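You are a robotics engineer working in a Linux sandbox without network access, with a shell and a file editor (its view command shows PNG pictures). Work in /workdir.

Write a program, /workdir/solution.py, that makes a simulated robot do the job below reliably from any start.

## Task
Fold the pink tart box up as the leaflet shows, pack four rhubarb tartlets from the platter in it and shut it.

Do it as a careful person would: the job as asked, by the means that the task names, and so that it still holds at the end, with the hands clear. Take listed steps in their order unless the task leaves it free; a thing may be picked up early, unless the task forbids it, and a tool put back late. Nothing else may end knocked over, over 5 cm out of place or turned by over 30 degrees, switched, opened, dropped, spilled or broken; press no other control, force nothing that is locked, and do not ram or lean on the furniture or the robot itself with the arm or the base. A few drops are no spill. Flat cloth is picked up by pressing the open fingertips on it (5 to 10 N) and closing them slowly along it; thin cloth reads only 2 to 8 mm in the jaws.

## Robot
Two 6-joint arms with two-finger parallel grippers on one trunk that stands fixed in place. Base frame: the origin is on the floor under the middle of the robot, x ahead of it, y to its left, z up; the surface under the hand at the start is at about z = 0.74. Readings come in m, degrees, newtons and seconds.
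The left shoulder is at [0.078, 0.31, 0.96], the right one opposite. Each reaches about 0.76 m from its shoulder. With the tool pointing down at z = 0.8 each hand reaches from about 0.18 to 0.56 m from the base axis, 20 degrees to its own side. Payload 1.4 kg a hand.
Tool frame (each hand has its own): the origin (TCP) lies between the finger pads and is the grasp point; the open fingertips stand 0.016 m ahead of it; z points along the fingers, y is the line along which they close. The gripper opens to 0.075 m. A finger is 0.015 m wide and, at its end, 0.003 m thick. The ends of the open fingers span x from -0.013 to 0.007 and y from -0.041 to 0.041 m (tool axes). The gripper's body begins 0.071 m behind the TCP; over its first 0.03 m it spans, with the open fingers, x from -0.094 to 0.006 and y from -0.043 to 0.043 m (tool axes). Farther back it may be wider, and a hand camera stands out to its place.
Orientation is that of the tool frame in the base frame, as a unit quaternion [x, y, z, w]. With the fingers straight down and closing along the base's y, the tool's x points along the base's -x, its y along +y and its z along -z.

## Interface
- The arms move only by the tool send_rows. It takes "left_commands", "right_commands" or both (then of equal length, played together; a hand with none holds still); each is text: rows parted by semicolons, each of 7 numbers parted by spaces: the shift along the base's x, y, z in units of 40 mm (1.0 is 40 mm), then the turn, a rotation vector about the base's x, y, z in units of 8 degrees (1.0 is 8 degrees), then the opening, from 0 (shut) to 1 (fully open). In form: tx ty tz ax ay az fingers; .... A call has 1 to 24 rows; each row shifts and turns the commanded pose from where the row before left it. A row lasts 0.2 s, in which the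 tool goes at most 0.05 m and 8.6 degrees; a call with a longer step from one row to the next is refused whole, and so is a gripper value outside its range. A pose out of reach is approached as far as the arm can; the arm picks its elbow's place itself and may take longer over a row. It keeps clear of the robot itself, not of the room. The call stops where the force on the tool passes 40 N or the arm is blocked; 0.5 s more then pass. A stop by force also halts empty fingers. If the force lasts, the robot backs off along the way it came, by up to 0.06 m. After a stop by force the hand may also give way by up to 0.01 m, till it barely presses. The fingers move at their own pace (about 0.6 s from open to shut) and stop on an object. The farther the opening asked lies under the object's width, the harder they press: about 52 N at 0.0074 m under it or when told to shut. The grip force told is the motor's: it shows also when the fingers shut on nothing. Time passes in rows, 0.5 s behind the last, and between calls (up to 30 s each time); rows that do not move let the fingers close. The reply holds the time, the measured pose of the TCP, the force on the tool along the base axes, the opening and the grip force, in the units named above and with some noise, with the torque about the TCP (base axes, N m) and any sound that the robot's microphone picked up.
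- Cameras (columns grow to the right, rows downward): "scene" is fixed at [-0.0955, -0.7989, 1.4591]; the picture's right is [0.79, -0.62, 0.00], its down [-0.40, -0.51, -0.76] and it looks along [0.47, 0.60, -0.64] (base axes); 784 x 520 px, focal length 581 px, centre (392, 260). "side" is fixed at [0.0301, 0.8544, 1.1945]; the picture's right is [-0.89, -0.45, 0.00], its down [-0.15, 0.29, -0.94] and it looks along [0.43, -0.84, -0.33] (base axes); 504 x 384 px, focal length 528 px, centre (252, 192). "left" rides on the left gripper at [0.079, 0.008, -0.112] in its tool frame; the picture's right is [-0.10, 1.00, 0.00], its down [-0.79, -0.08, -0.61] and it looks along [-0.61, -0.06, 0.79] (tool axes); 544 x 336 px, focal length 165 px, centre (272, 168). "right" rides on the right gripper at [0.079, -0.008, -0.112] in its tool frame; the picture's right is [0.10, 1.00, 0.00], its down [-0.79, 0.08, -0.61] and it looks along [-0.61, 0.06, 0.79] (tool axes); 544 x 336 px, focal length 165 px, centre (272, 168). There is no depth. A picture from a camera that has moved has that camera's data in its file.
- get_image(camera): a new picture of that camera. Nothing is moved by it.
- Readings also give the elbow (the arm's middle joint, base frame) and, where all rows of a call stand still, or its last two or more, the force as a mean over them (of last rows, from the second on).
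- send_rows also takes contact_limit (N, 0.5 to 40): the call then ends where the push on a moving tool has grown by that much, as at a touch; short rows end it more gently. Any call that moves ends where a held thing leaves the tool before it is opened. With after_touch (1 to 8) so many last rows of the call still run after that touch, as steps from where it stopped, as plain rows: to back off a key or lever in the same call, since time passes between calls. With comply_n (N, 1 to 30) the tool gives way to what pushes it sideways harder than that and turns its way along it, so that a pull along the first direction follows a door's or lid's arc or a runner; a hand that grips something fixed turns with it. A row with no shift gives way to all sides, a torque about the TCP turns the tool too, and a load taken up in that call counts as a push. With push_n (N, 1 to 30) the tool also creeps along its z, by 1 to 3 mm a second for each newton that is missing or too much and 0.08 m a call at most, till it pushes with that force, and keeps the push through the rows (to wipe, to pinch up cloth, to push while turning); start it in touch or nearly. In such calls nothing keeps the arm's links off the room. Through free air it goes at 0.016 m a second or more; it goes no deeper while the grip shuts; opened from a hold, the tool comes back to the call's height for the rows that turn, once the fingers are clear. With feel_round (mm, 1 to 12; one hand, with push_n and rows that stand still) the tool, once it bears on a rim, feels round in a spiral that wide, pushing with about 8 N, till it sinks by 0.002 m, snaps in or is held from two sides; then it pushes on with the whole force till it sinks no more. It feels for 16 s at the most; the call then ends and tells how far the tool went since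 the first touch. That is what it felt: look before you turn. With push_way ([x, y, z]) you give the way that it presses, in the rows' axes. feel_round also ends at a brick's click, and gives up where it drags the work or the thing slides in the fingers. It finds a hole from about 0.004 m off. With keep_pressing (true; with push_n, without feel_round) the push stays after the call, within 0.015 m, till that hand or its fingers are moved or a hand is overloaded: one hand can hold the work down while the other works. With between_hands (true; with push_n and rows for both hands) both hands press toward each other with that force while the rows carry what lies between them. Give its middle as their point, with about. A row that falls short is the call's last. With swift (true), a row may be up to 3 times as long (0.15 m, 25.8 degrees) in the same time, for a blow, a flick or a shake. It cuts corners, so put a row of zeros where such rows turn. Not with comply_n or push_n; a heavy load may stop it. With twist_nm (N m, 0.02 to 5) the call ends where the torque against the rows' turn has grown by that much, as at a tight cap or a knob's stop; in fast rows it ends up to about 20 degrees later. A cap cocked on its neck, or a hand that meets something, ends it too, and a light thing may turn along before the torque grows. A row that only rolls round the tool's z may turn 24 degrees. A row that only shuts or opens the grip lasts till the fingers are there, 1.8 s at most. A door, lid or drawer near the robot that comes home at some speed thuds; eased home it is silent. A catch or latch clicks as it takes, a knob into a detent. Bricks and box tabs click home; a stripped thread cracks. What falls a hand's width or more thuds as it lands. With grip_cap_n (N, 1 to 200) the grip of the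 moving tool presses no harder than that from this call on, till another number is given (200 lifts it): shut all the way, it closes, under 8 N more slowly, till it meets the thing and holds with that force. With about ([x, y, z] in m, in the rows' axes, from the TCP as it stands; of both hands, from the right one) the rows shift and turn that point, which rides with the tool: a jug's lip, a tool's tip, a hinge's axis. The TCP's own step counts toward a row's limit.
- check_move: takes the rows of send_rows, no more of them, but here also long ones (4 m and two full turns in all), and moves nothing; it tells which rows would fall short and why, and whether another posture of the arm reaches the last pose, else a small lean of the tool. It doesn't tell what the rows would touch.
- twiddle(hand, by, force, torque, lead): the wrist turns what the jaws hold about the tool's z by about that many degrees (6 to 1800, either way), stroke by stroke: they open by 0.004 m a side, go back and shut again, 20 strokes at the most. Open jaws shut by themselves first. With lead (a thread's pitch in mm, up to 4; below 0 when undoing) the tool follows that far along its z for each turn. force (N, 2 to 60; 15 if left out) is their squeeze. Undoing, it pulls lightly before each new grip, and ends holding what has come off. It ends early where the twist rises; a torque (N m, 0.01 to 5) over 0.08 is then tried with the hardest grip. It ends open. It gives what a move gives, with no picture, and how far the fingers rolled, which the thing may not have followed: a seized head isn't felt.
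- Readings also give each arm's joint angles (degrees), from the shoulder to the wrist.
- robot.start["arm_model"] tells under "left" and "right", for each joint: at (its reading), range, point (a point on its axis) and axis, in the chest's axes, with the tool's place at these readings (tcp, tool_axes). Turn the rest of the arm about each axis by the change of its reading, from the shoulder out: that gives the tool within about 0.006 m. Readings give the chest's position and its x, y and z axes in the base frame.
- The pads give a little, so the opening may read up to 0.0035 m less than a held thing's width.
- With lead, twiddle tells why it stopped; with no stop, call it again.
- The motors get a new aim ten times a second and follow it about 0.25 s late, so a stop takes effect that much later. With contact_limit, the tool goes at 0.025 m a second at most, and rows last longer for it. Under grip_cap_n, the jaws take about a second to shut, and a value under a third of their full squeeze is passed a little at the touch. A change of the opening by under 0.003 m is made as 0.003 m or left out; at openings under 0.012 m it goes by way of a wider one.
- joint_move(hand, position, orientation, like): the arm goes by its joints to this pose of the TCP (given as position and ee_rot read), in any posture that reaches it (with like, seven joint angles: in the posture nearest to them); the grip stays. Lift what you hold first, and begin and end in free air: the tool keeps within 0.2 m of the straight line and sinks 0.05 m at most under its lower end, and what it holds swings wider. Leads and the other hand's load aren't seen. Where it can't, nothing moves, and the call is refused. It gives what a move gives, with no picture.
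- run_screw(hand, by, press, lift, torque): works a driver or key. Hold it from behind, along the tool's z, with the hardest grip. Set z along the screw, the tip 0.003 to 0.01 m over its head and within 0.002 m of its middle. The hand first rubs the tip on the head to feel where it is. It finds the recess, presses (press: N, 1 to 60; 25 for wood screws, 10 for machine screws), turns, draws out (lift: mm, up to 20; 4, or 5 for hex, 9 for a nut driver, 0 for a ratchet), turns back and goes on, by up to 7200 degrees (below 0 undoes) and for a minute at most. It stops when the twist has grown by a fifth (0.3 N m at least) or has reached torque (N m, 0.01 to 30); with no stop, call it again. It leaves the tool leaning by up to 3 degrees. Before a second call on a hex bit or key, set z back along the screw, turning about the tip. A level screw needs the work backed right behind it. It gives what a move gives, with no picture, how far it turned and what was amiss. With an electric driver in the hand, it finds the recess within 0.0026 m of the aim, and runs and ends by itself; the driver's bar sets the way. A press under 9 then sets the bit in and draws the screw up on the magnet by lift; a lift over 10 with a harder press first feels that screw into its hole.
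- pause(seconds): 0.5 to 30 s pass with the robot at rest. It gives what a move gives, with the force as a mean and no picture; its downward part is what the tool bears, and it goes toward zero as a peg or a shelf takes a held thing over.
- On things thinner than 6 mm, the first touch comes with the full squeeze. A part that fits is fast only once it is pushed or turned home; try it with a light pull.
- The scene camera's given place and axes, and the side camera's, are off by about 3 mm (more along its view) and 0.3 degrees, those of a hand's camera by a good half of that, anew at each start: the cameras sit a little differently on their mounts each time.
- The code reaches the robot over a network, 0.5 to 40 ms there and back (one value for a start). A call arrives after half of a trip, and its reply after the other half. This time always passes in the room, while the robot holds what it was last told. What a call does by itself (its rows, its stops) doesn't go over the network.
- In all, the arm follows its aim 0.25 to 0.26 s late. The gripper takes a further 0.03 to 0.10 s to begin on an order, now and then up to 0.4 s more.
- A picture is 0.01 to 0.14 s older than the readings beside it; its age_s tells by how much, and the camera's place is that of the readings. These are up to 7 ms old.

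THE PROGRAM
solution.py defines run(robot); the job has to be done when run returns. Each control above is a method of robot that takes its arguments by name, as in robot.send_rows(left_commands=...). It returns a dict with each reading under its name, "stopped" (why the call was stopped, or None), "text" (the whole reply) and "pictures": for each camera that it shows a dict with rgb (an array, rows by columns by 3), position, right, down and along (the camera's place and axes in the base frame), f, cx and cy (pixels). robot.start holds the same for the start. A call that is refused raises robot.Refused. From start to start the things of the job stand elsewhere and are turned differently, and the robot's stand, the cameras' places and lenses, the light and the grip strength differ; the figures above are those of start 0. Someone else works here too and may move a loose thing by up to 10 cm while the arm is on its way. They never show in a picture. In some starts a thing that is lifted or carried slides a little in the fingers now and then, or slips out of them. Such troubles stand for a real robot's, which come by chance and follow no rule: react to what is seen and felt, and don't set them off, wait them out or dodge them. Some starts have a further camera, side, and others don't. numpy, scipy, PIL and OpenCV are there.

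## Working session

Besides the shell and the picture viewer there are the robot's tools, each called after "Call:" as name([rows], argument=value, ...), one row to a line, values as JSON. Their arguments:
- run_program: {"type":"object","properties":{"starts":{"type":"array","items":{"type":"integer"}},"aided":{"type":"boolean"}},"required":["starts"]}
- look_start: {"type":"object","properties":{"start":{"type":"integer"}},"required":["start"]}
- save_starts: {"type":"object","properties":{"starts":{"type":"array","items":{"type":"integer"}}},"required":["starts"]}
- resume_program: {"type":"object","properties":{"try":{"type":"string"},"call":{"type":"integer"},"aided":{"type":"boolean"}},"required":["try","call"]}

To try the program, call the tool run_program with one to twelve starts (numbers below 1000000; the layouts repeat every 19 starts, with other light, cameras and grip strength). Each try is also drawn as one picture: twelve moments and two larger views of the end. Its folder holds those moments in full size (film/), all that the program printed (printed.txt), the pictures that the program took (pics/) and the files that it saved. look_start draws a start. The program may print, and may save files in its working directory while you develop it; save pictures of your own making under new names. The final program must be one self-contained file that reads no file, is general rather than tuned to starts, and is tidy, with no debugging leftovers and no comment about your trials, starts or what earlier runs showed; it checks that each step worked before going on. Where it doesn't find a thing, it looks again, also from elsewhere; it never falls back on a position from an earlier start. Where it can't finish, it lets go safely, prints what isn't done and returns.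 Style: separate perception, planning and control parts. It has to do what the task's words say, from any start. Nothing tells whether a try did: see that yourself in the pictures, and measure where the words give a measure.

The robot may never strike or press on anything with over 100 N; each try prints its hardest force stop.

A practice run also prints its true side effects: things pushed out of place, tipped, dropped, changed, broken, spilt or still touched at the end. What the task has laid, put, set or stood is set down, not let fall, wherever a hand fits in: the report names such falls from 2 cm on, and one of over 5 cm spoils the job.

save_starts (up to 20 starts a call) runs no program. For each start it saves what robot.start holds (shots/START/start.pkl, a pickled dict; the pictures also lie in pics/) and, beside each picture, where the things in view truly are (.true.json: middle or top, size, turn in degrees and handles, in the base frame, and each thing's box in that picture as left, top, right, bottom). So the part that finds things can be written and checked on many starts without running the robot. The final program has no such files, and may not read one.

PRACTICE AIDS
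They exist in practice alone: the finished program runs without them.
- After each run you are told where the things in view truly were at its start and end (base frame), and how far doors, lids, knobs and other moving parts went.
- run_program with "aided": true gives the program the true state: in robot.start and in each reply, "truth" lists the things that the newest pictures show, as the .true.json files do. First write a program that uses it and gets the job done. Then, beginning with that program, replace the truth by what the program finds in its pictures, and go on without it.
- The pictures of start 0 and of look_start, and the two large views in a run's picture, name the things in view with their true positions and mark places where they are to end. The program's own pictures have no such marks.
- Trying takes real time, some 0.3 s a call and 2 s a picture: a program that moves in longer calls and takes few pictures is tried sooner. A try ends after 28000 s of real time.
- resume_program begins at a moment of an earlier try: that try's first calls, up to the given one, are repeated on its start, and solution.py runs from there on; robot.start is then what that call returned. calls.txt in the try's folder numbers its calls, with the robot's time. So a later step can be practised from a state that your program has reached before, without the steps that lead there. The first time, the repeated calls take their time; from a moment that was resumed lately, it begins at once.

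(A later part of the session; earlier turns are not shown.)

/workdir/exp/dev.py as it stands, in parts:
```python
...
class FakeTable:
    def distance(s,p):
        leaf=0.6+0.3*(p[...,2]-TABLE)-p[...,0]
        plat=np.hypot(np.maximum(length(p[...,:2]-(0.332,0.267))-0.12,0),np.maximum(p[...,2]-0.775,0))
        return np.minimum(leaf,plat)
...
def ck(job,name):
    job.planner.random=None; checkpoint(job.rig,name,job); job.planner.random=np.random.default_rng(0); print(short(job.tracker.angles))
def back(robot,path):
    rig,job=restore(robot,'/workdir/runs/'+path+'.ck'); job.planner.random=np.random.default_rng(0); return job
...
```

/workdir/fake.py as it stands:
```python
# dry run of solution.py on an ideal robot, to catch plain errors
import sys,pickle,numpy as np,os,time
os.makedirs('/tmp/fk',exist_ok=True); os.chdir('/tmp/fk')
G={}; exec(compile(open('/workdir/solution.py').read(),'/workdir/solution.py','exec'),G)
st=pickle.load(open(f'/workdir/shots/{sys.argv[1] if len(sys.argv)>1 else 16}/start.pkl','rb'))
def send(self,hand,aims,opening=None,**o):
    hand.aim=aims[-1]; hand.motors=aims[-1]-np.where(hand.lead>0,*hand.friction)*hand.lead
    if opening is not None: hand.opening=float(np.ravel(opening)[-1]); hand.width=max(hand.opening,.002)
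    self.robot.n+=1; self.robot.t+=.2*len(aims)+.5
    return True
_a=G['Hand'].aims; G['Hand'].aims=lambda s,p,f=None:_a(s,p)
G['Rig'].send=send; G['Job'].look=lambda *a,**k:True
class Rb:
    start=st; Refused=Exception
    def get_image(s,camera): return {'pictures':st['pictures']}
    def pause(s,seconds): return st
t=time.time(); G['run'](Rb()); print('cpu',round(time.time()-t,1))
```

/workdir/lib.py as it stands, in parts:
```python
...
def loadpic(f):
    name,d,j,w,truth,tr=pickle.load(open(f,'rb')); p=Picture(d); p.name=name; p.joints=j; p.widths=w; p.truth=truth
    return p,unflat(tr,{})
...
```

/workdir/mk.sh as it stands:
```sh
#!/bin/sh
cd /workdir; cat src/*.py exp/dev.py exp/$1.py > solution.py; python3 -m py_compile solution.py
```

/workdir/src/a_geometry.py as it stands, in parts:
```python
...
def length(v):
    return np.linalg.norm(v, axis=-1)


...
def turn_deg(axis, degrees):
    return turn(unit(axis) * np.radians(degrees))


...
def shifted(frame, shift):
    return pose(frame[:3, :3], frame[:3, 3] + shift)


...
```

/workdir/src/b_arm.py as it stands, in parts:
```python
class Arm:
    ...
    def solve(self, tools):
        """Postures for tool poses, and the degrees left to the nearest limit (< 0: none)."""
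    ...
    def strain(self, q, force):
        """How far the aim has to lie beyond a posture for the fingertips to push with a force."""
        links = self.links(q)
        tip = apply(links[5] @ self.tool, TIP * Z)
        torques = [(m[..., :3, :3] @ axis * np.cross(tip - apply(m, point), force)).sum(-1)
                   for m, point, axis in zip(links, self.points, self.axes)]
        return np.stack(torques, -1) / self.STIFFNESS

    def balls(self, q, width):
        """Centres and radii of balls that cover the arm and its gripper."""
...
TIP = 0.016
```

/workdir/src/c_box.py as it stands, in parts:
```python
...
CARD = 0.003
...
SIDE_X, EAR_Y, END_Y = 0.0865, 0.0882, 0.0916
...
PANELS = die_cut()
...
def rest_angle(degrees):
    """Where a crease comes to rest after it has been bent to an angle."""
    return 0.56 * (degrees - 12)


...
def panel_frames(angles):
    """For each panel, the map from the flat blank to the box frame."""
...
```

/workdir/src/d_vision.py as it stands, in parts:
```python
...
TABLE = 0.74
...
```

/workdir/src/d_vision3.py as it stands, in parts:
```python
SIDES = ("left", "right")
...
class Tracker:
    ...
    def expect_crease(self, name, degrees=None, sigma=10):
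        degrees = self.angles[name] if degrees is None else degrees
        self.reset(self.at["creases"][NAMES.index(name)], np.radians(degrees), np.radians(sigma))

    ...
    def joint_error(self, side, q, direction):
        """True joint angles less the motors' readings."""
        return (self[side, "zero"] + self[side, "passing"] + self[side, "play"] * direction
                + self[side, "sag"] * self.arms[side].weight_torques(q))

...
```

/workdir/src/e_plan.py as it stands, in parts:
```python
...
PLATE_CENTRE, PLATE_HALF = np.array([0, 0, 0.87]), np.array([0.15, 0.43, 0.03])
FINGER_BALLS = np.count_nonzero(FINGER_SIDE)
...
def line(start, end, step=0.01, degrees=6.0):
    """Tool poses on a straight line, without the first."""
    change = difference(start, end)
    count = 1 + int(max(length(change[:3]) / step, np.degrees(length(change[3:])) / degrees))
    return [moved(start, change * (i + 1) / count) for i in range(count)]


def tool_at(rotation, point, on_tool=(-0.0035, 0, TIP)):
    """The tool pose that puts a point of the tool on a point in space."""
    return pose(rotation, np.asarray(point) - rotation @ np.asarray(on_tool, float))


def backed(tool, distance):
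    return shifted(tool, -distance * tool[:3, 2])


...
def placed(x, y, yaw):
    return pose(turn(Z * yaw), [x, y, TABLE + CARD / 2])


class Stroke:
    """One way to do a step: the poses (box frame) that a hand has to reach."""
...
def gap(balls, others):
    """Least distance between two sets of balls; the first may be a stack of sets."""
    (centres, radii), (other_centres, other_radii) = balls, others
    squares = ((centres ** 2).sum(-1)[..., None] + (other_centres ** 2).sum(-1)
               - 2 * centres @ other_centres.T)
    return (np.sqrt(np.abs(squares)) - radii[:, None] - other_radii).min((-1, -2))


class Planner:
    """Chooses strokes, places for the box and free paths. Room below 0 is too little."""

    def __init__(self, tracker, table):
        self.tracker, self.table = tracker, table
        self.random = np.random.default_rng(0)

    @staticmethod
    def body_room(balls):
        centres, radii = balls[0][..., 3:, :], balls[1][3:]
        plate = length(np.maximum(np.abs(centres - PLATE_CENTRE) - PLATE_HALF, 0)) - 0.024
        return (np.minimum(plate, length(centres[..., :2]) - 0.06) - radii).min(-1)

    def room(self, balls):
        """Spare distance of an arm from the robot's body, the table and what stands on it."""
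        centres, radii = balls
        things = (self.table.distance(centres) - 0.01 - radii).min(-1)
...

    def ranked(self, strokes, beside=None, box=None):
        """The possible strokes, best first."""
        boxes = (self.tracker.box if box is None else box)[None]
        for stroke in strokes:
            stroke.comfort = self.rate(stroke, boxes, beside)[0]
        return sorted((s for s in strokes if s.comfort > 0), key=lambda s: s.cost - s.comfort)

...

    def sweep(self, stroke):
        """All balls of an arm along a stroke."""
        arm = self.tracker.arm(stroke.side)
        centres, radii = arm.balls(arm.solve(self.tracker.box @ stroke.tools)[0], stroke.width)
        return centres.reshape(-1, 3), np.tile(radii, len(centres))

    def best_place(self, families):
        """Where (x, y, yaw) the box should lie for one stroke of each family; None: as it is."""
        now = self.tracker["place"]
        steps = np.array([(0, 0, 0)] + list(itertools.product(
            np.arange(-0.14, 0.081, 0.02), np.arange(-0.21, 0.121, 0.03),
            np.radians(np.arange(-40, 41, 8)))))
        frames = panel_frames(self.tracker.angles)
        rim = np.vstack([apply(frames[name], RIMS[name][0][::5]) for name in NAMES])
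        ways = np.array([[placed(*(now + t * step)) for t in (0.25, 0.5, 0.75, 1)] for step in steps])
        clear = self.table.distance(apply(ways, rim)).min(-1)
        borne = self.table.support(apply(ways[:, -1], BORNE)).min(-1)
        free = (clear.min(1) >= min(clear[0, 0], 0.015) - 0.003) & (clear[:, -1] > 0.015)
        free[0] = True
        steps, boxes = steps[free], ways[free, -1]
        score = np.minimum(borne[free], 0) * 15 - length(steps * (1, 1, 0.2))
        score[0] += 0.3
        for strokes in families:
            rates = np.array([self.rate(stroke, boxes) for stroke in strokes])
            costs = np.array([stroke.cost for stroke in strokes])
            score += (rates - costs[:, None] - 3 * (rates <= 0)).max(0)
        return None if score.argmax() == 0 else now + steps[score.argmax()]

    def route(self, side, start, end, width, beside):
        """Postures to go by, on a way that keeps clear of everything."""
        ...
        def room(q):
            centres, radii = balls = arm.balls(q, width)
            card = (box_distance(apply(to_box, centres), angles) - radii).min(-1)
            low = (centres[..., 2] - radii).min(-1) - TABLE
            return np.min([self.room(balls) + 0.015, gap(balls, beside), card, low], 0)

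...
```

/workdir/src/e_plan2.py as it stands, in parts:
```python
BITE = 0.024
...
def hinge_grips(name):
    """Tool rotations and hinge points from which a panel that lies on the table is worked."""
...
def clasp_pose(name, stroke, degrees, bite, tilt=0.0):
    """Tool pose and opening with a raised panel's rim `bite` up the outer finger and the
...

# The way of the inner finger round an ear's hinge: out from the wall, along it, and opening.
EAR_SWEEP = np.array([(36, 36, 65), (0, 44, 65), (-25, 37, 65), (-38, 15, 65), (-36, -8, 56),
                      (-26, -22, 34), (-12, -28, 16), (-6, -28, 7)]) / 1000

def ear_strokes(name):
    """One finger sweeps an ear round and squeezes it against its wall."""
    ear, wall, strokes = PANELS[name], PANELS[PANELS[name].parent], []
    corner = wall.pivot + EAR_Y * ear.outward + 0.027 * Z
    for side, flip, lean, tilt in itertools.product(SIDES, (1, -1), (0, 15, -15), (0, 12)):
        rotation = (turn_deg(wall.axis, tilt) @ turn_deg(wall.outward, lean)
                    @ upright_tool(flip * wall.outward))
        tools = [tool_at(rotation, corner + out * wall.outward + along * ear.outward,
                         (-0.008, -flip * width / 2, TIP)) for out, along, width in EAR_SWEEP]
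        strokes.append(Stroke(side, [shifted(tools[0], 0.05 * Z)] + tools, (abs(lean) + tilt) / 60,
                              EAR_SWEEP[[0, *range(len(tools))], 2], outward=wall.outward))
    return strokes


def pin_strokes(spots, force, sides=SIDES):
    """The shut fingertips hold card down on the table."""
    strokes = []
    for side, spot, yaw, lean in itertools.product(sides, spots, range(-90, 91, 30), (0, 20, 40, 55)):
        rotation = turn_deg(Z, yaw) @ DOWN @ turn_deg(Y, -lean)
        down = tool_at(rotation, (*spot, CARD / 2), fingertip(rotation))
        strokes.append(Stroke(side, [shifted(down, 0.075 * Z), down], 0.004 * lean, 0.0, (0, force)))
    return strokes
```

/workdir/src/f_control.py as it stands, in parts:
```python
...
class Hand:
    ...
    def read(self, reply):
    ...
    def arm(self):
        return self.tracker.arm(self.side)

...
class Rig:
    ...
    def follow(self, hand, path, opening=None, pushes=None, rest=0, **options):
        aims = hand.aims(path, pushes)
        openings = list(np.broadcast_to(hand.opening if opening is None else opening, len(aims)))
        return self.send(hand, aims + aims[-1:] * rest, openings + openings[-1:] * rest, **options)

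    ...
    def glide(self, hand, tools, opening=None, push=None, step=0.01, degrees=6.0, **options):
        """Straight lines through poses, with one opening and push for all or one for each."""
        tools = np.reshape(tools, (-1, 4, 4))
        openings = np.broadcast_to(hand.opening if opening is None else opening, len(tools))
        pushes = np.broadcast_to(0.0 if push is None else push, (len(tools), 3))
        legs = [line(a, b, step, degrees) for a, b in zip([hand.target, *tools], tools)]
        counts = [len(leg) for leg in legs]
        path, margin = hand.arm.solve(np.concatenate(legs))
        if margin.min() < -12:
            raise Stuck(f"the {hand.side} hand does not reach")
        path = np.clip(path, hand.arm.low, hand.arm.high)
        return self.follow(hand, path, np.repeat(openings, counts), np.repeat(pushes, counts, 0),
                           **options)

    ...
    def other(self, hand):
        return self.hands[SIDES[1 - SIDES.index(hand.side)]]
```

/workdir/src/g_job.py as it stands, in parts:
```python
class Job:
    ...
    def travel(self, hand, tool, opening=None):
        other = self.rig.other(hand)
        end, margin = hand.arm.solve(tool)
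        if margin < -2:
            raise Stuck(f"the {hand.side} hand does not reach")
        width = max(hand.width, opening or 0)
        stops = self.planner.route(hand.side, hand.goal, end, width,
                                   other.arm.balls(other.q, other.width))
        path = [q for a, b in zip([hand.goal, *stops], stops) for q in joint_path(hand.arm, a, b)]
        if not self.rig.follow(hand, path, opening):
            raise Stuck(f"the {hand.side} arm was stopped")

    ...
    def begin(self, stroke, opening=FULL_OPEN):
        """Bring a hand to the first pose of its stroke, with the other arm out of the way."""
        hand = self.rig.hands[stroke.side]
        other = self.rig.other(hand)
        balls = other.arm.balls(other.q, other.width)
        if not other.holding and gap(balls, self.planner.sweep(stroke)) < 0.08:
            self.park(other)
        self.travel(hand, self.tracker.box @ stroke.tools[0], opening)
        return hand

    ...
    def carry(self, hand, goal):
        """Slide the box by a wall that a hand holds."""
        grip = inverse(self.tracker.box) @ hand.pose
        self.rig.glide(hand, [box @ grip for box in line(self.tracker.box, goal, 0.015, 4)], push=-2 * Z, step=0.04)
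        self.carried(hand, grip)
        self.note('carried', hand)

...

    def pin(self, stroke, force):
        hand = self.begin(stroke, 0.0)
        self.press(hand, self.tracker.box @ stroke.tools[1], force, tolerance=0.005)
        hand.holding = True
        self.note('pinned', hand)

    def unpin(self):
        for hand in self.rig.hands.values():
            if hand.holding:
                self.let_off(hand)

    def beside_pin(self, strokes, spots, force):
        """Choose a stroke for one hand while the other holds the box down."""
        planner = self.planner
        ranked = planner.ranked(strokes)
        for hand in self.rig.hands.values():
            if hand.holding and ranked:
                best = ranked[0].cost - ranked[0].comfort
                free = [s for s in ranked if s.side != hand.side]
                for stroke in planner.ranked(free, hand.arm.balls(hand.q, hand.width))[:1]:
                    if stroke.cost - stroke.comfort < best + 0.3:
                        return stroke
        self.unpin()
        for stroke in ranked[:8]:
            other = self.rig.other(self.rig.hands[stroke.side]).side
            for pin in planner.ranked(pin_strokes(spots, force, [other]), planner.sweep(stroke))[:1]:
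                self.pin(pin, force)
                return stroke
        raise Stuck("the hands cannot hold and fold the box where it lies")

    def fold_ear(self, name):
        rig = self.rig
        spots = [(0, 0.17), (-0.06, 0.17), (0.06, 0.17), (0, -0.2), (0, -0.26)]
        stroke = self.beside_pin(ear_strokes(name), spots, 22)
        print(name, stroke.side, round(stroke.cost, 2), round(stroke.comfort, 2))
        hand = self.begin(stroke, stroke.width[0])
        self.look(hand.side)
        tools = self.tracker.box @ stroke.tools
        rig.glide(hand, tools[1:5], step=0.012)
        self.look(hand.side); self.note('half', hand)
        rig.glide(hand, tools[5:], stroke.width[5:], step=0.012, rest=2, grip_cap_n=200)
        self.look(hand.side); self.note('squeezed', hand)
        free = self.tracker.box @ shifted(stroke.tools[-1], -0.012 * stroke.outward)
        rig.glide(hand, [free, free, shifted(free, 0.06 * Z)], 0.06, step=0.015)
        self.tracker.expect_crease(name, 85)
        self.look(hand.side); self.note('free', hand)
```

```bash
cd /workdir && python3 - <<'E'
s=open('src/e_plan2.py').read()
a=s.index('EAR_SWEEP = '); b=s.index('def ear_strokes')
s=s[:a]+'''EAR_SWEEP = np.array([(30, 36, 0), (10, 42, 16), (-10, 42, 36), (-26, 36, 52), (-38, 15, 62),
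                      (-36, -8, 54), (-26, -22, 34), (-12, -28, 16), (-6, -28, 7)]) / 1000


'''+s[b:]
s=s.replace("(0, 15, -15), (0, 12)):","(0, 15, -15), (0, 12, 24)):")
open('src/e_plan2.py','w').write(s)
s=open('src/f_control.py').read()
s=s.replace('''        openings = np.broadcast_to(hand.opening if opening is None else opening, len(tools))
        pushes = np.b''','''        pushes = np.b''')
s=s.replace('''        return self.follow(hand, path, np.repeat(openings, counts), np.repeat(pushes, counts, 0),
                           **options)''','''        if np.ndim(opening):
            before = [hand.opening, *opening]
            opening = np.concatenate([np.linspace(a, b, n + 1)[1:] * (b > 0)
                                      for a, b, n in zip(before, opening, counts)])
        return self.follow(hand, path, opening, np.repeat(pushes, counts, 0), **options)''')
open('src/f_control.py','w').write(s)
s=open('src/g_job.py').read()
s=s.replace("rig.glide(hand, tools[1:5], step=0.012)","rig.glide(hand, tools[1:6], stroke.width[1:6], step=0.012)").replace("tools[5:], stroke.width[5:]","tools[6:], stroke.width[6:]")
open('src/g_job.py','w').write(s)
E
./mk.sh e15 && python3 fake.py
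```

```text
110 pinned 1,173,-4 t0.1 w2.0 F0,0,0 g0 b
near back ear right 0.2 1.0
112 half -79,-106,33 t12.1 w62.0 F1,1,-1 g0 b
113 squeezed -84,-63,27 t11.8 w7.0 F1,1,-1 g0 b
114 free -72,-65,88 t12.0 w60.0 F1,1,-1 g0 b
far back ear right 0.0 1.0
116 half 80,-106,27 t-0.2 w62.0 F1,1,-1 g0 b
117 squeezed 84,-63,26 t0.1 w7.0 F1,1,-1 g0 b
118 free 72,-63,87 t-0.0 w60.0 F1,1,-1 g0 b
124 pinned -62,166,0 t-0.0 w2.0 F0,0,0 g0 b
far front ear right 0.0 -4.28
126 half 80,99,27 t-0.1 w62.0 F1,1,-1 g0 b
127 squeezed 83,56,26 t0.2 w7.0 F1,1,-1 g0 b
128 free 71,58,87 t0.0 w60.0 F1,1,-1 g0 b
135 pinned 58,164,-2 t-0.1 w2.0 F0,0,0 g0 b
near front ear right 0.0 -4.08
137 half -79,99,27 t-0.0 w62.0 F1,1,-1 g0 b
138 squeezed -85,58,27 t-0.0 w7.0 F1,1,-1 g0 b
139 free -72,56,87 t0.1 w60.0 F1,1,-1 g0 b
CHECKPOINT ears call 141 t 68.90000000000002
N=69 F=71 fr=1 flap=76 NF=85 NB=85 FF=85 FB=85 NW=70 FW=70
cpu 0.9
```

Call:
resume_program(try="runs/031_start16", call=106, aided=true)

```text
start 16: the program crashed; ended at 290 s after 51 calls; force stops 0; side effects: pie box inner is still touched; picture: runs/032_start16/film.png
truly, at the start (base frame, m): pink tart box middle [0.365, -0.046, 0.741], turned -169.0 degrees; rhubarb tartlet middle [0.386, 0.232, 0.76], turned -79.0 degrees; pink tart box inside top [0.365, -0.047, 0.743], turned -169.0 degrees; rhubarb tartlet middle [0.37, 0.319, 0.76], turned -42.0 degrees; rhubarb tartlet middle [0.294, 0.215, 0.76], turned -5.0 degrees; rhubarb tartlet middle [0.278, 0.302, 0.76], turned 32.0 degrees; pink tart box right front ear middle [0.233, 0.049, 0.741], turned to -0.0 degrees (shut 90.0, open 0.0); pink tart box front wall middle [0.343, 0.069, 0.741], turned to -0.0 degrees (shut 90.0, open 0.0); pink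 tart box wall top middle [0.338, 0.097, 0.741], turned to -0.0 degrees (shut 90.0, open 0.0); pink tart box inner wall middle [0.333, 0.124, 0.741], turned to 0.0 degrees (shut 90.0, open 0.0); pink tart box right side middle [0.255, -0.066, 0.741], turned to 0.0 degrees (shut 90.0, open 0.0); platter middle [0.332, 0.267, 0.744], turned 101.0 degrees; pink tart box left front ear middle [0.453, 0.09, 0.741], turned to -0.0 degrees (shut 90.0, open 0.0); pink tart box left side middle [0.474, -0.025, 0.741], turned to 0.0 degrees (shut 90.0, open 0.0); pink tart box right back ear middle [0.276, -0.18, 0.741], turned to 0.0 degrees (shut 90.0, open 0.0); pink tart box back wall middle [0.386, -0.161, 0.741], turned to -0.0 degrees (shut 90.0, open 0.0)
truly, at the end (base frame, m): pink tart box middle [0.343, -0.228, 0.742], turned 173.0 degrees; rhubarb tartlet middle [0.386, 0.232, 0.76], turned -79.0 degrees; pink tart box inside top [0.343, -0.229, 0.743], turned 173.0 degrees; rhubarb tartlet middle [0.37, 0.319, 0.76], turned -42.0 degrees; rhubarb tartlet middle [0.294, 0.215, 0.76], turned -5.0 degrees; rhubarb tartlet middle [0.278, 0.302, 0.76], turned 32.0 degrees; pink tart box inner wall middle [0.364, -0.056, 0.741], turned to 0.1 degrees (shut 90.0, open 0.0); pink tart box wall top middle [0.36, -0.084, 0.741], turned to 0.2 degrees (shut 90.0, open 0.0); pink tart box left front ear middle [0.421, -0.143, 0.774], turned to 80.7 degrees (shut 90.0, open 0.0); pink tart box front wall middle [0.357, -0.112, 0.742], turned to -0.4 degrees (shut 90.0, open 0.0); pink tart box right front ear middle [0.262, -0.1, 0.765], turned to -1.2 degrees (shut 90.0, open 0.0); pink tart box right side middle [0.249, -0.217, 0.765], turned to 69.7 degrees (shut 90.0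, open 0.0); pink tart box left side middle [0.437, -0.239, 0.766], turned to 72.0 degrees (shut 90.0, open 0.0); pink tart box right back ear middle [0.236, -0.332, 0.765], turned to 0.6 degrees (shut 90.0, open 0.0); pink tart box back wall middle [0.33, -0.344, 0.742], turned to 0.1 degrees (shut 90.0, open 0.0); pink tart box left back ear middle [0.421, -0.354, 0.766], turned to 5.2 degrees (shut 90.0, open 0.0)
truly, parts that move: pink tart box right front ear turns from 90 (shut) to 0 (open) degrees: -0 at the start, -1.3 to 1 on the way, -1.2 at the end; pink tart box front wall turns from 90 (shut) to 0 (open) degrees: -0 at the start, -4.5 to 1.3 on the way, -0.4 at the end; pink tart box wall top turns from 90 (shut) to 0 (open) degrees: -0 at the start, -0.4 to 1.7 on the way, 0.2 at the end; pink tart box inner wall turns from 90 (shut) to 0 (open) degrees: 0 at the start, 0 to 1.9 on the way, 0.1 at the end; pink tart box right side turns from 90 (shut) to 0 (open) degrees: 0 at the start, 0 to 136.1 on the way, 69.7 at the end; pink tart box left front ear turns from 90 (shut) to 0 (open) degrees: -0 at the start, -1 to 154.6 on the way, 80.7 at the end; pink tart box left side turns from 90 (shut) to 0 (open) degrees: 0 at the start, 0 to 105.1 on the way, 72 at the end; pink tart box right back ear turns from 90 (shut) to 0 (open) degrees: 0 at the start, -1.3 to 13.8 on the way, 0.6 at the end
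111 pinned 0,169,-3 t-0.2 w0.0 F0,-1,19 g45 b-1,-2,0 flap=75
near back ear right 0.2 1.0
L0.5 L0.6 115 half -108,-129,38 t18.0 w61.5 F-4,-5,3 g0 b0,-3,1 NB=14 bk=-4 N=110 lid=3
L0.4 117 squeezed -91,-71,32 t13.5 w6.7 F1,-1,1 g0 b0,1,1 NB=1 N=101 bk=0 lid=-0
L0.6 119 free -77,-63,89 t10.8 w59.4 F-1,2,0 g0 b-3,1,0 N=70
far back ear right 0.0 1.0
L0.3 L0.3 123 half 103,-132,36 t-4.3 w61.5 F5,-4,0 g0 b1,-4,0 FB=19 bk=-4 F=105 lid=2
L0.2 125 squeezed 93,-77,28 t-1.6 w7.2 F-2,-2,2 g0 b0,-1,0 FB=5 F=96 bk=0 lid=-0
L0.3 127 free 81,-64,89 t-0.7 w60.0 F0,0,-1 g0 b-3,0,1 F=72
   ! 128 left hand out of reach, approached as fa row 2 (row 2: the arm would meet the other arm; short by 0.005 m and 0.0 degrees)
137 pinned -71,156,-4 t-5.0 w0.0 F-3,9,34 g45 b0,-5,1
far front ear right 0.0 -4.17
L0.4 L0.4 141 half 103,127,31 t-4.4 w62.3 F6,5,0 g0 b1,2,1 FF=26 in=2 top=2 fr=-4 F=102
L0.3 143 squeezed 89,95,29 t-0.6 w7.2 F-4,3,2 g2 b0,4,1 FF=155 top=-0 fr=-0 F=83
L0.5 145 free 69,59,84 t0.6 w59.7 F1,0,-1 g0 b-1,0,0 FF=81 F=72
156 pinned 57,161,-6 t-1.4 w0.0 F-2,3,28 g45 b-2,4,-1 in=0
near front ear right 0.0 -2.97
   ! 157 right hand out of reach, approached as f row 19 (row 19: the arm would meet the other arm; short by 0.014 m and 3.0 degrees)
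Traceback (most recent call last):
  File "solution.py", line 1339, in run
    job.fold_ear(n)
    ~~~~~~~~~~~~^^^
  File "solution.py", line 1226, in fold_ear
    hand = self.begin(stroke, stroke.width[0])
  File "solution.py", line 1085, in begin
    self.travel(hand, self.tracker.box @ stroke.tools[0], opening)
    ~~~~~~~~~~~^^^^^^^^^^^^^^^^^^^^^^^^^^^^^^^^^^^^^^^^^^^^^^^^^^^
  File "solution.py", line 1070, in travel
    raise Stuck(f"the {hand.side} arm was stopped")
<run_path>.Stuck: the right arm was stopped
```

```bash
cd /workdir && ls runs/032_start16 && cut -c1-200 runs/032_start16/calls.txt | sed -n '126,131p;155,158p' && cat > t16.py <<'E'
from lib import *
for f in sorted(glob.glob('runs/032_start16/p0*.pk')):
    p,tr=loadpic(f); B={}
    for s in SIDES:
        q,d=p.joints[s]; B[s]=tr.arm(s).balls(q+tr.joint_error(s,q,d),p.widths[s]); B[s,0]=tr.arms[s].balls(q,p.widths[s])
    q=p.joints['left'][0]; aim=tr.arms['left'].balls(q+tr.arms['left'].strain(q,-22*Z),0.)
    print(f[-14:],gap(B['left'],B['right']).round(3),gap(B['left',0],B['right',0]).round(3),gap(aim,B['right',0]).round(3),np.degrees(q).round(0),np.degrees(p.joints['right'][0]).round(0))
E
python3 t16.py
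```

```text
calls.txt
film
film.png
p0113_right.pk
p0115_right.pk
p0117_right.pk
p0119_right.pk
p0121_right.pk
p0123_right.pk
p0125_right.pk
p0127_right.pk
p0139_right.pk
p0141_right.pk
p0143_right.pk
p0145_right.pk
pics
printed.txt
solution.py
126 245.9 s send_rows
127 245.9 s get_image
128 247.1 s send_rows
129 248.7 s send_rows
130 251.6 s send_rows
131 253.2 s send_rows
155 284.7 s send_rows
156 285.8 s send_rows
157 290.4 s send_rows
p0113_right.pk 0.127 0.102 0.116 [ 53.  61.  62.  50.  90. -11.] [ -2.   4. 137.  53.  89. -89.]
p0115_right.pk 0.093 0.076 0.098 [ 53.  61.  62.  50.  90. -11.] [  1.  19. 133.  49.  92. -85.]
p0117_right.pk 0.04 0.019 0.048 [ 53.  61.  62.  50.  90. -11.] [ 12.  20. 132.  45.  87. -76.]
p0119_right.pk 0.049 0.031 0.047 [ 53.  61.  62.  50.  90. -11.] [ 11.  12. 125.  57.  87. -77.]
p0121_right.pk 0.087 0.087 0.109 [ 53.  61.  62.  50.  90. -11.] [ -2.  40.  84.  59.  90. -91.]
p0123_right.pk 0.091 0.087 0.085 [ 53.  61.  62.  50.  90. -11.] [ -0.  38. 100.  41.  94. -89.]
p0125_right.pk 0.044 0.041 0.034 [ 53.  61.  62.  50.  90. -11.] [  7.  40.  98.  44.  92. -82.]
p0127_right.pk 0.022 0.012 0.037 [ 53.  61.  62.  50.  90. -11.] [  8.  30.  98.  54.  91. -81.]
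p0139_right.pk 0.047 0.074 0.104 [ 50.  36. 123. -16.  57. -37.] [ 28.  56.  56.  71.  89. -58.]
p0141_right.pk 0.046 0.064 0.075 [ 50.  36. 123. -16.  57. -37.] [ 28.  48.  81.  48.  88. -59.]
p0143_right.pk 0.04 0.06 0.091 [ 50.  36. 123. -16.  57. -37.] [ 24.  44.  88.  48.  85. -64.]
p0145_right.pk 0.048 0.052 0.1 [ 50.  37. 123. -16.  57. -37.] [ 22.  35.  90.  57.  87. -62.]
```

View /workdir/runs/032_start16/film.png

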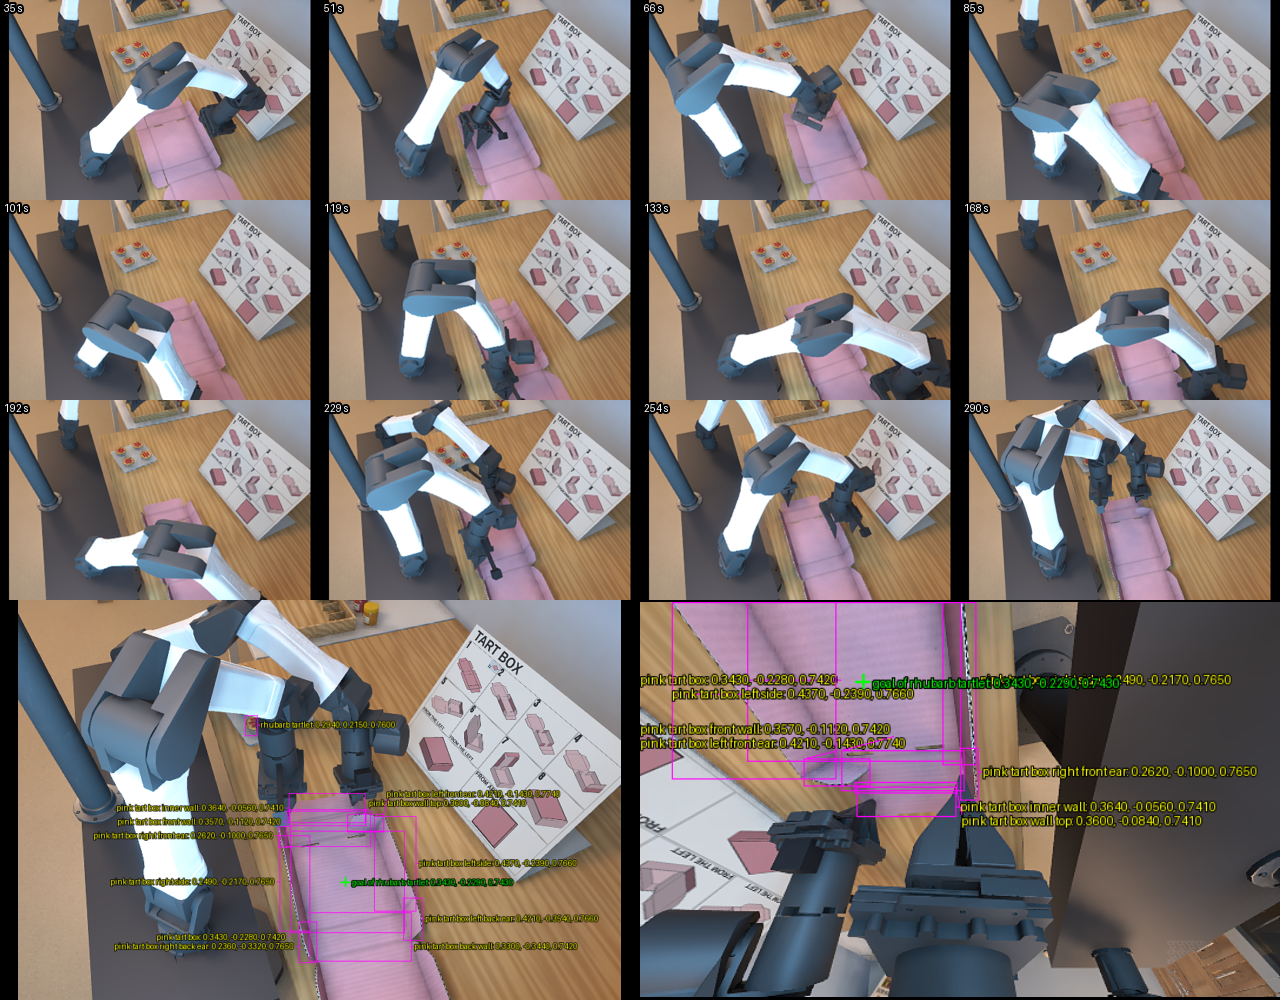

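```bash
cd /workdir
python3 - <<'E'
s=open('src/e_plan2.py').read()
a=s.index('# The way of the inner finger'); b=s.index('def pin_strokes')
s=s[:a]+'''def ear_pose(name, stroke, degrees):
    return panel_frames({PANELS[name].parent: stroke.wall, name: degrees})[name] @ stroke.grip


def ear_strokes(name, start=0.0):
    """Take an ear from above by its faces and twist it in."""
    ear, wall, strokes = PANELS[name], PANELS[PANELS[name].parent], []
    spot = wall.pivot + 0.026 * wall.outward + (EAR_Y + 0.035) * ear.outward
    for side, flip, upright, lean, degrees in itertools.product(
            SIDES, (1, -1), (78, 86), (0, 12, -12), (156, 146, 136)):
        rotation = np.array([np.cross(flip * Z, -wall.outward), flip * Z, -wall.outward]).T
        stroke = Stroke(side, [], abs(lean) / 60 + (156 - degrees) / 25, 0.03, degrees=degrees,
                        wall=upright, grip=tool_at(turn_deg(Z, lean) @ rotation, spot, (-0.008, 0, TIP)))
        tools = [ear_pose(name, stroke, a) for a in np.linspace(start, degrees, 5)]
        stroke.tools = np.array([backed(tools[0], 0.05), *tools, backed(tools[2], 0.06)])
        strokes.append(stroke)
    return strokes


'''+s[b:]
open('src/e_plan2.py','w').write(s)

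s=open('src/e_plan.py').read()
a=s.index('    @staticmethod\n    def body_room'); b=s.index('    def ranked')
s=s[:a]+'''    def bodies(self, side, q, width):
        """An arm as balls: where it truly is, and where the robot's own keep-out takes it to be."""
        tracker = self.tracker
        return (tracker.arm(side).balls(q, width),
                tracker.arms[side].balls(q - tracker[side, "zero"], width))

    def room(self, side, q, width, beside=None, aim=False):
        """Spare distance of an arm from the robot, the table and what stands on it."""
        true, read = self.bodies(side, q, width)
        centres, radii = read[0][..., 3:, :], read[1][3:]
        plate = length(np.maximum(np.abs(centres - PLATE_CENTRE) - PLATE_HALF, 0)) - 0.02
        rooms = [(np.minimum(plate, length(centres[..., :2]) - 0.06) - radii).min(-1)]
        if beside is not None:
            rooms.append(gap(read, beside[1]) - 0.008)
        if not aim:
            centres, radii = true
            rooms.append((self.table.distance(centres) - 0.01 - radii).min(-1))
            rooms.append((centres[..., 2] - radii)[..., :-FINGER_BALLS].min(-1) - TABLE - CARD)
            if beside is not None:
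                rooms.append(gap(true, beside[0]) - 0.004)
        return np.min(rooms, 0)

    def postures(self, stroke, boxes):
        """Postures along a stroke, the aims that give its push, and the margins to the limits."""
        arm = self.tracker.arm(stroke.side)
        q, margin = arm.solve(boxes @ stroke.tools)
        return q, q + arm.strain(q, -np.multiply.outer(stroke.push, Z)), margin

    def rate(self, stroke, boxes, beside=None):
        """How comfortable (up to 1) a stroke is with the box at each of some poses."""
        q, aims, margin = self.postures(stroke, boxes[:, None])
        score = np.minimum((margin.min(1) - 2) / 8, 1)
        score[np.abs(np.diff(q, axis=1)).max((1, 2), initial=0) > 2] = -9
        fit = score > 0
        if fit.any():
            room = self.room(stroke.side, q[fit], stroke.width, beside)
            if np.any(stroke.push):
                room = np.minimum(room, self.room(stroke.side, aims[fit], stroke.width, beside, True))
            score[fit] = np.minimum(score[fit], room.min(1) / 0.015)
        return score

    def obstacle(self, side, q, aims, width):
        """An arm in some postures as one obstacle for the other."""
        true = self.bodies(side, q, width)[0]
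        read = self.bodies(side, np.array([q, aims]), width)[1]
        return [(c.reshape(-1, 3), np.resize(r, c.size // 3)) for c, r in (true, read)]

    def standing(self, hand):
        return self.obstacle(hand.side, hand.q, hand.q + hand.aim - hand.motors, hand.width)

'''+s[b:]
a=s.index('    def sweep'); b=s.index('    def best_place')
s=s[:a]+'''    def sweep(self, stroke, box=None):
        q, aims, _ = self.postures(stroke, self.tracker.box if box is None else box)
        return self.obstacle(stroke.side, q, aims, stroke.width)

'''+s[b:]
s=s.replace('''            centres, radii = balls = arm.balls(q, width)
''','''            centres, radii = arm.balls(q, width)
''').replace("np.min([self.room(balls) + 0.015, gap(balls, beside), card, low], 0)","np.min([self.room(side, q, width, beside) + 0.015, card, low], 0)")
open('src/e_plan.py','w').write(s)

s=open('src/g_job.py').read()
s=s.replace('''        stops = self.planner.route(hand.side, hand.goal, end, width,
                                   other.arm.balls(other.q, other.width))''','''        stops = self.planner.route(hand.side, hand.goal, end, width, self.planner.standing(other))''')
s=s.replace('''        balls = other.arm.balls(other.q, other.width)
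        if not other.holding and gap(balls, self.planner.sweep(stroke)) < 0.08:''','''        balls = other.arm.balls(other.q, other.width)
        if not other.holding and gap(balls, self.planner.sweep(stroke)[0]) < 0.08:''')
s=s.replace("planner.ranked(free, hand.arm.balls(hand.q, hand.width))","planner.ranked(free, planner.standing(hand))")
a=s.index('    def fold_ear')
s=s[:a]+'''    def fold_ear(self, name):
        rig, wall = self.rig, PANELS[PANELS[name].parent]
        spots = [(0, 0.17), (-0.06, 0.17), (0.06, 0.17), (0, -0.2), (0, -0.26)]
        stroke = self.beside_pin(ear_strokes(name, self.tracker.angles[name]), spots, 20)
        print(name, stroke.side, stroke.degrees, stroke.wall, round(stroke.cost, 2))
        hand = self.begin(stroke, 0.04)
        self.look(hand.side)
        box, angles = self.tracker.box, self.tracker.angles

        def twist(start, end):
            rig.glide(hand, [box @ ear_pose(name, stroke, a) for a in
                             np.linspace(start, end, 2 + int(abs(end - start) / 8))[1:]], degrees=8.2, rest=1)

        grip = ear_pose(name, stroke, angles[name])
        slant = 0.036 * np.radians(stroke.wall - angles[PANELS[name].parent]) * wall.outward
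        rig.glide(hand, box @ shifted(grip, slant), step=0.015)
        rig.glide(hand, [hand.target, box @ grip], 0.0, rest=2, grip_cap_n=200)
        self.note('gripped', hand)
        twist(angles[name], stroke.degrees)
        self.look(hand.side); self.note('twisted', hand)
        twist(stroke.degrees, rest_angle(stroke.degrees) + 6)
        rig.glide(hand, [hand.target] * 2 + [backed(hand.target, 0.06)], 0.03, step=0.02)
        self.tracker.expect_crease(name, rest_angle(stroke.degrees))
        self.look(hand.side); self.note('free', hand)
'''
open('src/g_job.py','w').write(s)
E
./mk.sh e15 && python3 fake.py
```

```text
110 pinned 1,172,-4 t0.3 w2.0 F0,0,0 g0 b
near back ear right 156 86 0.2
113 gripped -89,-117,27 t4.0 w2.0 F1,1,-1 g0 b
114 twisted -76,-59,27 t-3.8 w2.0 F1,1,-1 g0 b
116 free -49,-90,88 t0.4 w30.0 F1,1,-1 g0 b
far back ear right 156 78 0.0
119 gripped 93,-125,25 t11.8 w2.0 F1,1,-1 g0 b
120 twisted 77,-49,28 t-10.7 w2.0 F1,1,-1 g0 b
122 free 66,-88,92 t0.8 w30.0 F1,1,-1 g0 b
128 pinned -58,168,0 t-0.0 w2.0 F0,0,0 g0 b
far front ear right 156 78 0.0
131 gripped 92,131,25 t-11.9 w2.0 F1,1,-1 g0 b
132 twisted 76,55,28 t10.9 w2.0 F1,1,-1 g0 b
134 free 66,90,91 t-0.7 w30.0 F1,1,-1 g0 bTraceback (most recent call last):
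  File "/workdir/fake.py", line 17, in <module>
    t=time.time(); G['run'](Rb()); print('cpu',round(time.time()-t,1))
                   ~~~~~~~~^^^^^^
  File "/workdir/solution.py", line 1362, in run
    job.fold_ear(n)
    ~~~~~~~~~~~~^^^
  File "/workdir/solution.py", line 1239, in fold_ear
    stroke = self.beside_pin(ear_strokes(name, self.tracker.angles[name]), spots, 20)
  File "/workdir/solution.py", line 1234, in beside_pin
    raise Stuck("the hands cannot hold and fold the box where it lies")
Stuck: the hands cannot hold and fold the box where it lies
```

```bash
cd /workdir && cat > t15.py <<'E'
from lib import *
job=back(None,'031_start16/flap'); pl=job.planner; tr=job.tracker
class T:
    def distance(s,p): return np.ones(p.shape[:-1])
pl.table=T()
spots = [(0, 0.17), (-0.06, 0.17), (0.06, 0.17), (0, -0.12), (0, -0.2), (0, -0.26)]
def best(n,box):
    for s in pl.ranked(ear_strokes(n),box=box)[:10]:
        o='left' if s.side=='right' else 'right'; c=s.comfort
        sw=pl.sweep(s,box)
        for p in PINS[o]:
            if pl.rate(p,box[None],sw)[0]>0.2: return s.side[0].upper()+{156:'+',146:'o',136:'-'}[s.degrees]
    return '. '
for yaw in (-40,-20,0,20):
  print('yaw',yaw)
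  for x in (.34,.38,.42):
    row=[]
    for y in (-.3,-.25,-.2,-.15,-.1):
        box=placed(x,y,np.radians(yaw))
        PINS={o:pl.ranked(pin_strokes(spots,20,[o]),box=box) for o in SIDES}
        row.append(''.join(best(n,box) for n in ('near back ear','far back ear','far front ear','near front ear')))
    print('  ',x,' | '.join(row))
E
time python3 t15.py
```

```text
yaw -40
   0.34 . R+. L+ | . R+. L+ | . R+. L+ | . R+. L+ | . R+. L+
   0.38 . R+. L+ | . R+. L+ | . R+. L+ | . R+. L+ | . R+. L+
   0.42 R+R+. .  | . R+. L+ | . R+. L+ | . R+. L+ | . Ro. L+
yaw -20
   0.34 . R+R+.  | . R+. .  | . R+. .  | . R+. .  | . R+LoL+
   0.38 R+R+R+.  | R+R+. .  | R+R+. .  | . R+. L+ | . R+. L+
   0.42 R+R+R+.  | R+R+. .  | R+R+. .  | R+R+. L+ | L+R+. L+
yaw 0
   0.34 R+R+R+.  | R+R+R+.  | R+R+R+.  | R+R+L-.  | R+R+L+. 
   0.38 R+R+R+.  | R+R+R+.  | R+R+R+.  | R+R+. .  | R+R+Lo. 
   0.42 R+R+R+.  | R+R+R+R+ | R+R+. .  | R+R+. R+ | R+R+. Ro
yaw 20
   0.34 R+R+. .  | R+R+. .  | R+R+. .  | R+R+L-.  | R+R+L-. 
   0.38 R+. . .  | R+R+. .  | R+R+. .  | R+R+L-.  | R+R+Lo. 
   0.42 R+R+. .  | R+R+. .  | R+R+. .  | R+. . Ro | R+. L-. 
real	1m38.046s
user	1m31.882s
sys	0m6.263s
```

```bash
cd /workdir && python3 - <<'E'
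s=open('src/e_plan2.py').read()
b=s.index('def ear_pose')
s=s[:b]+'''def hold_strokes(name):
    """Take a standing wall by its faces."""
    strokes = list(hinge_grips(name))
    for stroke in strokes:
        grip = clasp_pose(name, stroke, 82, BITE, -8)[0]
        stroke.tools, stroke.width, stroke.wall = np.array([backed(grip, 0.055), grip]), 0.04, name
    return strokes


'''+s[b:]
open('src/e_plan2.py','w').write(s)
s=open('src/g_job.py').read()
a=s.index('    def pin(')
s=s[:a]+'''    def move_box(self, goal):
        rig = self.rig
        way = np.array(line(self.tracker.box, goal, 0.02, 6))
        strokes = self.planner.ranked(hold_strokes("near") + hold_strokes("far"))
        stroke = max(strokes, key=lambda s: np.minimum.accumulate(self.planner.rate(s, way)).clip(0, 0.5).sum())
        hand = self.begin(stroke, 0.04)
        rig.glide(hand, self.tracker.box @ stroke.tools[1], step=0.015)
        rig.grip(hand, 0.0, grip_cap_n=200)
        self.note('held', hand)
        self.carry(hand, goal)
        rig.glide(hand, [hand.target] * 2 + [backed(hand.target, 0.06)], 0.035, step=0.02)
        self.look(hand.side)

'''+s[a:]
s=s.replace("(0.06, 0.17), (0, -0.2), (0, -0.26)]","(0.06, 0.17), (0, -0.05), (0, -0.115)]")
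open('src/g_job.py','w').write(s)
E
cat > exp/e15.py <<'E'
def run(robot):
    job=back(robot,'031_start16/flap')
    for n in ('near back ear','far back ear','far front ear'):
        job.fold_ear(n)
    job.unpin(); ck(job,'ears3')
    job.move_box(placed(.37,-.2,np.radians(-35)))
    job.fold_ear('near front ear')
    job.unpin(); ck(job,'ears')
E
./mk.sh e15 && python3 fake.py | tail -12
```

```text
CHECKPOINT ears3 call 136 t 63.800000000000004
N=69 F=71 fr=1 flap=76 NF=-1 NB=81 FF=81 FB=81 NW=70 FW=70
140 held -90,0,26 t-8.0 w2.0 F1,1,-1 g0 b
141 carried -90,0,25 t-8.0 w2.0 F1,1,-1 g0 b
146 pinned 0,-115,-3 t0.0 w2.0 F1,1,-1 g0 b
near front ear left 156 78 0.0
149 gripped -93,120,24 t-11.7 w2.0 F0,0,0 g0 b
150 twisted -80,59,29 t11.1 w2.0 F0,0,0 g0 b
152 free -76,89,91 t-0.7 w30.0 F0,0,0 g0 b
CHECKPOINT ears call 154 t 102.20000000000002
N=69 F=71 fr=1 flap=76 NF=81 NB=81 FF=81 FB=81 NW=70 FW=70
cpu 1.9
```

Call:
resume_program(try="runs/031_start16", call=106, aided=true)

```text
start 16: the program ran to its end; ended at 330 s after 62 calls; force stops 0; side effects: none; picture: runs/033_start16/film.png
truly, at the start (base frame, m): pink tart box middle [0.365, -0.046, 0.741], turned -169.0 degrees; rhubarb tartlet middle [0.386, 0.232, 0.76], turned -79.0 degrees; pink tart box inside top [0.365, -0.047, 0.743], turned -169.0 degrees; rhubarb tartlet middle [0.37, 0.319, 0.76], turned -42.0 degrees; rhubarb tartlet middle [0.294, 0.215, 0.76], turned -5.0 degrees; rhubarb tartlet middle [0.278, 0.302, 0.76], turned 32.0 degrees; pink tart box right front ear middle [0.233, 0.049, 0.741], turned to -0.0 degrees (shut 90.0, open 0.0); pink tart box front wall middle [0.343, 0.069, 0.741], turned to -0.0 degrees (shut 90.0, open 0.0); pink tart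 box wall top middle [0.338, 0.097, 0.741], turned to -0.0 degrees (shut 90.0, open 0.0); pink tart box inner wall middle [0.333, 0.124, 0.741], turned to 0.0 degrees (shut 90.0, open 0.0); pink tart box right side middle [0.255, -0.066, 0.741], turned to 0.0 degrees (shut 90.0, open 0.0); platter middle [0.332, 0.267, 0.744], turned 101.0 degrees; pink tart box left front ear middle [0.453, 0.09, 0.741], turned to -0.0 degrees (shut 90.0, open 0.0); pink tart box left side middle [0.474, -0.025, 0.741], turned to 0.0 degrees (shut 90.0, open 0.0); pink tart box right back ear middle [0.276, -0.18, 0.741], turned to 0.0 degrees (shut 90.0, open 0.0); pink tart box back wall middle [0.386, -0.161, 0.741], turned to -0.0 degrees (shut 90.0, open 0.0)
truly, at the end (base frame, m): pink tart box middle [0.38, -0.203, 0.742], turned 147.0 degrees; rhubarb tartlet middle [0.386, 0.232, 0.76], turned -79.0 degrees; pink tart box inside top [0.38, -0.204, 0.743], turned 147.0 degrees; rhubarb tartlet middle [0.37, 0.319, 0.76], turned -42.0 degrees; rhubarb tartlet middle [0.294, 0.215, 0.76], turned -5.0 degrees; rhubarb tartlet middle [0.278, 0.302, 0.76], turned 32.0 degrees; pink tart box right front ear middle [0.375, -0.088, 0.775], turned to 81.7 degrees (shut 90.0, open 0.0); pink tart box right back ear middle [0.272, -0.242, 0.774], turned to 80.6 degrees (shut 90.0, open 0.0); pink tart box back wall middle [0.316, -0.3, 0.742], turned to -0.0 degrees (shut 90.0, open 0.0); pink tart box left back ear middle [0.386, -0.319, 0.774], turned to 78.0 degrees (shut 90.0, open 0.0); pink tart box right side middle [0.301, -0.151, 0.765], turned to 70.0 degrees (shut 90.0, open 0.0); pink tart box front wall middle [0.445, -0.105, 0.742], turned to 0.1 degrees (shut 90.0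, open 0.0); pink tart box wall top middle [0.46, -0.082, 0.742], turned to -0.0 degrees (shut 90.0, open 0.0); pink tart box lid middle [0.255, -0.394, 0.741], turned to 0.0 degrees (shut 90.0, open 0.0); pink tart box inner wall middle [0.476, -0.058, 0.742], turned to 0.2 degrees (shut 90.0, open 0.0); pink tart box right lid wing middle [0.179, -0.347, 0.76], turned to 69.7 degrees (shut 90.0, open 0.0)
truly, parts that move: pink tart box right front ear turns from 90 (shut) to 0 (open) degrees: -0 at the start, -1.2 to 156.3 on the way, 81.7 at the end; pink tart box front wall turns from 90 (shut) to 0 (open) degrees: -0 at the start, -2.3 to 0.4 on the way, 0.1 at the end; pink tart box wall top turns from 90 (shut) to 0 (open) degrees: -0 at the start, -0.1 to 0.7 on the way, -0 at the end; pink tart box inner wall turns from 90 (shut) to 0 (open) degrees: 0 at the start, 0 to 1.2 on the way, 0.2 at the end; pink tart box right side turns from 90 (shut) to 0 (open) degrees: 0 at the start, 0 to 86.5 on the way, 70 at the end; pink tart box left front ear turns from 90 (shut) to 0 (open) degrees: -0 at the start, -0.9 to 154.9 on the way, 79.8 at the end; pink tart box left side turns from 90 (shut) to 0 (open) degrees: 0 at the start, 0 to 78.6 on the way, 77.3 at the end; pink tart box right back ear turns from 90 (shut) to 0 (open) degrees: 0 at the start, -1.2 to 155.6 on the way, 80.6 at the end
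110 pinned -3,174,-2 t0.7 w0.0 F2,-1,18 g46 b-1,-2,0 flap=75
near back ear right 156 86 0.2
L0.5 114 gripped -91,-118,26 t3.8 w2.0 F-3,-1,3 g59 b-3,0,-1 fr=-2 N=86
L0.4 116 twisted -75,-60,28 t-3.3 w2.0 F1,0,-1 g58 b0,0,0 NB=156
L0.6 119 free -44,-91,88 t0.6 w30.2 F0,0,0 g0 b0,-2,0 fr=-0 NB=81 N=70
far back ear right 156 78 0.0
L0.2 123 gripped 93,-126,25 t12.1 w2.0 F3,1,1 g60 b-2,0,0 fr=-2 F=78
L0.1 125 twisted 74,-54,31 t-10.6 w2.0 F1,-2,0 g60 b-1,-1,0 FB=153
L0.7 128 free 65,-91,89 t1.3 w30.2 F0,0,-1 g0 b-2,-1,0 FB=80 F=72
135 pinned -65,164,3 t-1.2 w0.0 F1,-2,16 g45 b-1,-2,0 fr=-1
far front ear right 156 78 0.0
L0.1 139 gripped 92,130,28 t-12.6 w2.0 F4,0,0 g59 b-2,0,0 F=77
L0.3 141 twisted 72,49,31 t11.2 w2.0 F1,0,0 g59 b-3,-1,0 FF=155
L0.7 144 free 67,91,87 t-0.7 w30.2 F-3,-1,0 g0 b-3,-1,0 FF=80 F=72
CHECKPOINT ears3 call 146 t 288.0
N=70 F=72 flap=76 NF=-1 NB=81 FF=80 FB=80 NW=70 FW=70
150 held -85,0,27 t-9.0 w2.0 F0,0,0 g59 b5,0,1 N=81
151 carried -85,0,26 t-8.6 w2.0 F-3,-2,4 g60 b5,0,1
L0.6 157 pinned -1,-115,1 t-0.2 w0.0 F1,0,16 g45 b3,0,1 FB=78 N=70 F=77
near front ear left 156 78 0.0
L0.6 161 gripped -92,118,28 t-12.7 w2.0 F-3,2,2 g59 b1,0,1 N=77
L0.2 163 twisted -79,55,31 t11.8 w2.0 F1,-4,-1 g59 b0,-4,1 NF=156
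L0.3 166 free -73,92,89 t-0.9 w30.2 F0,1,-1 g0 b-1,1,1 NF=82 N=70
CHECKPOINT ears call 168 t 330.0
N=70 F=72 flap=76 NF=82 NB=81 FF=80 FB=78 NW=70 FW=70
```

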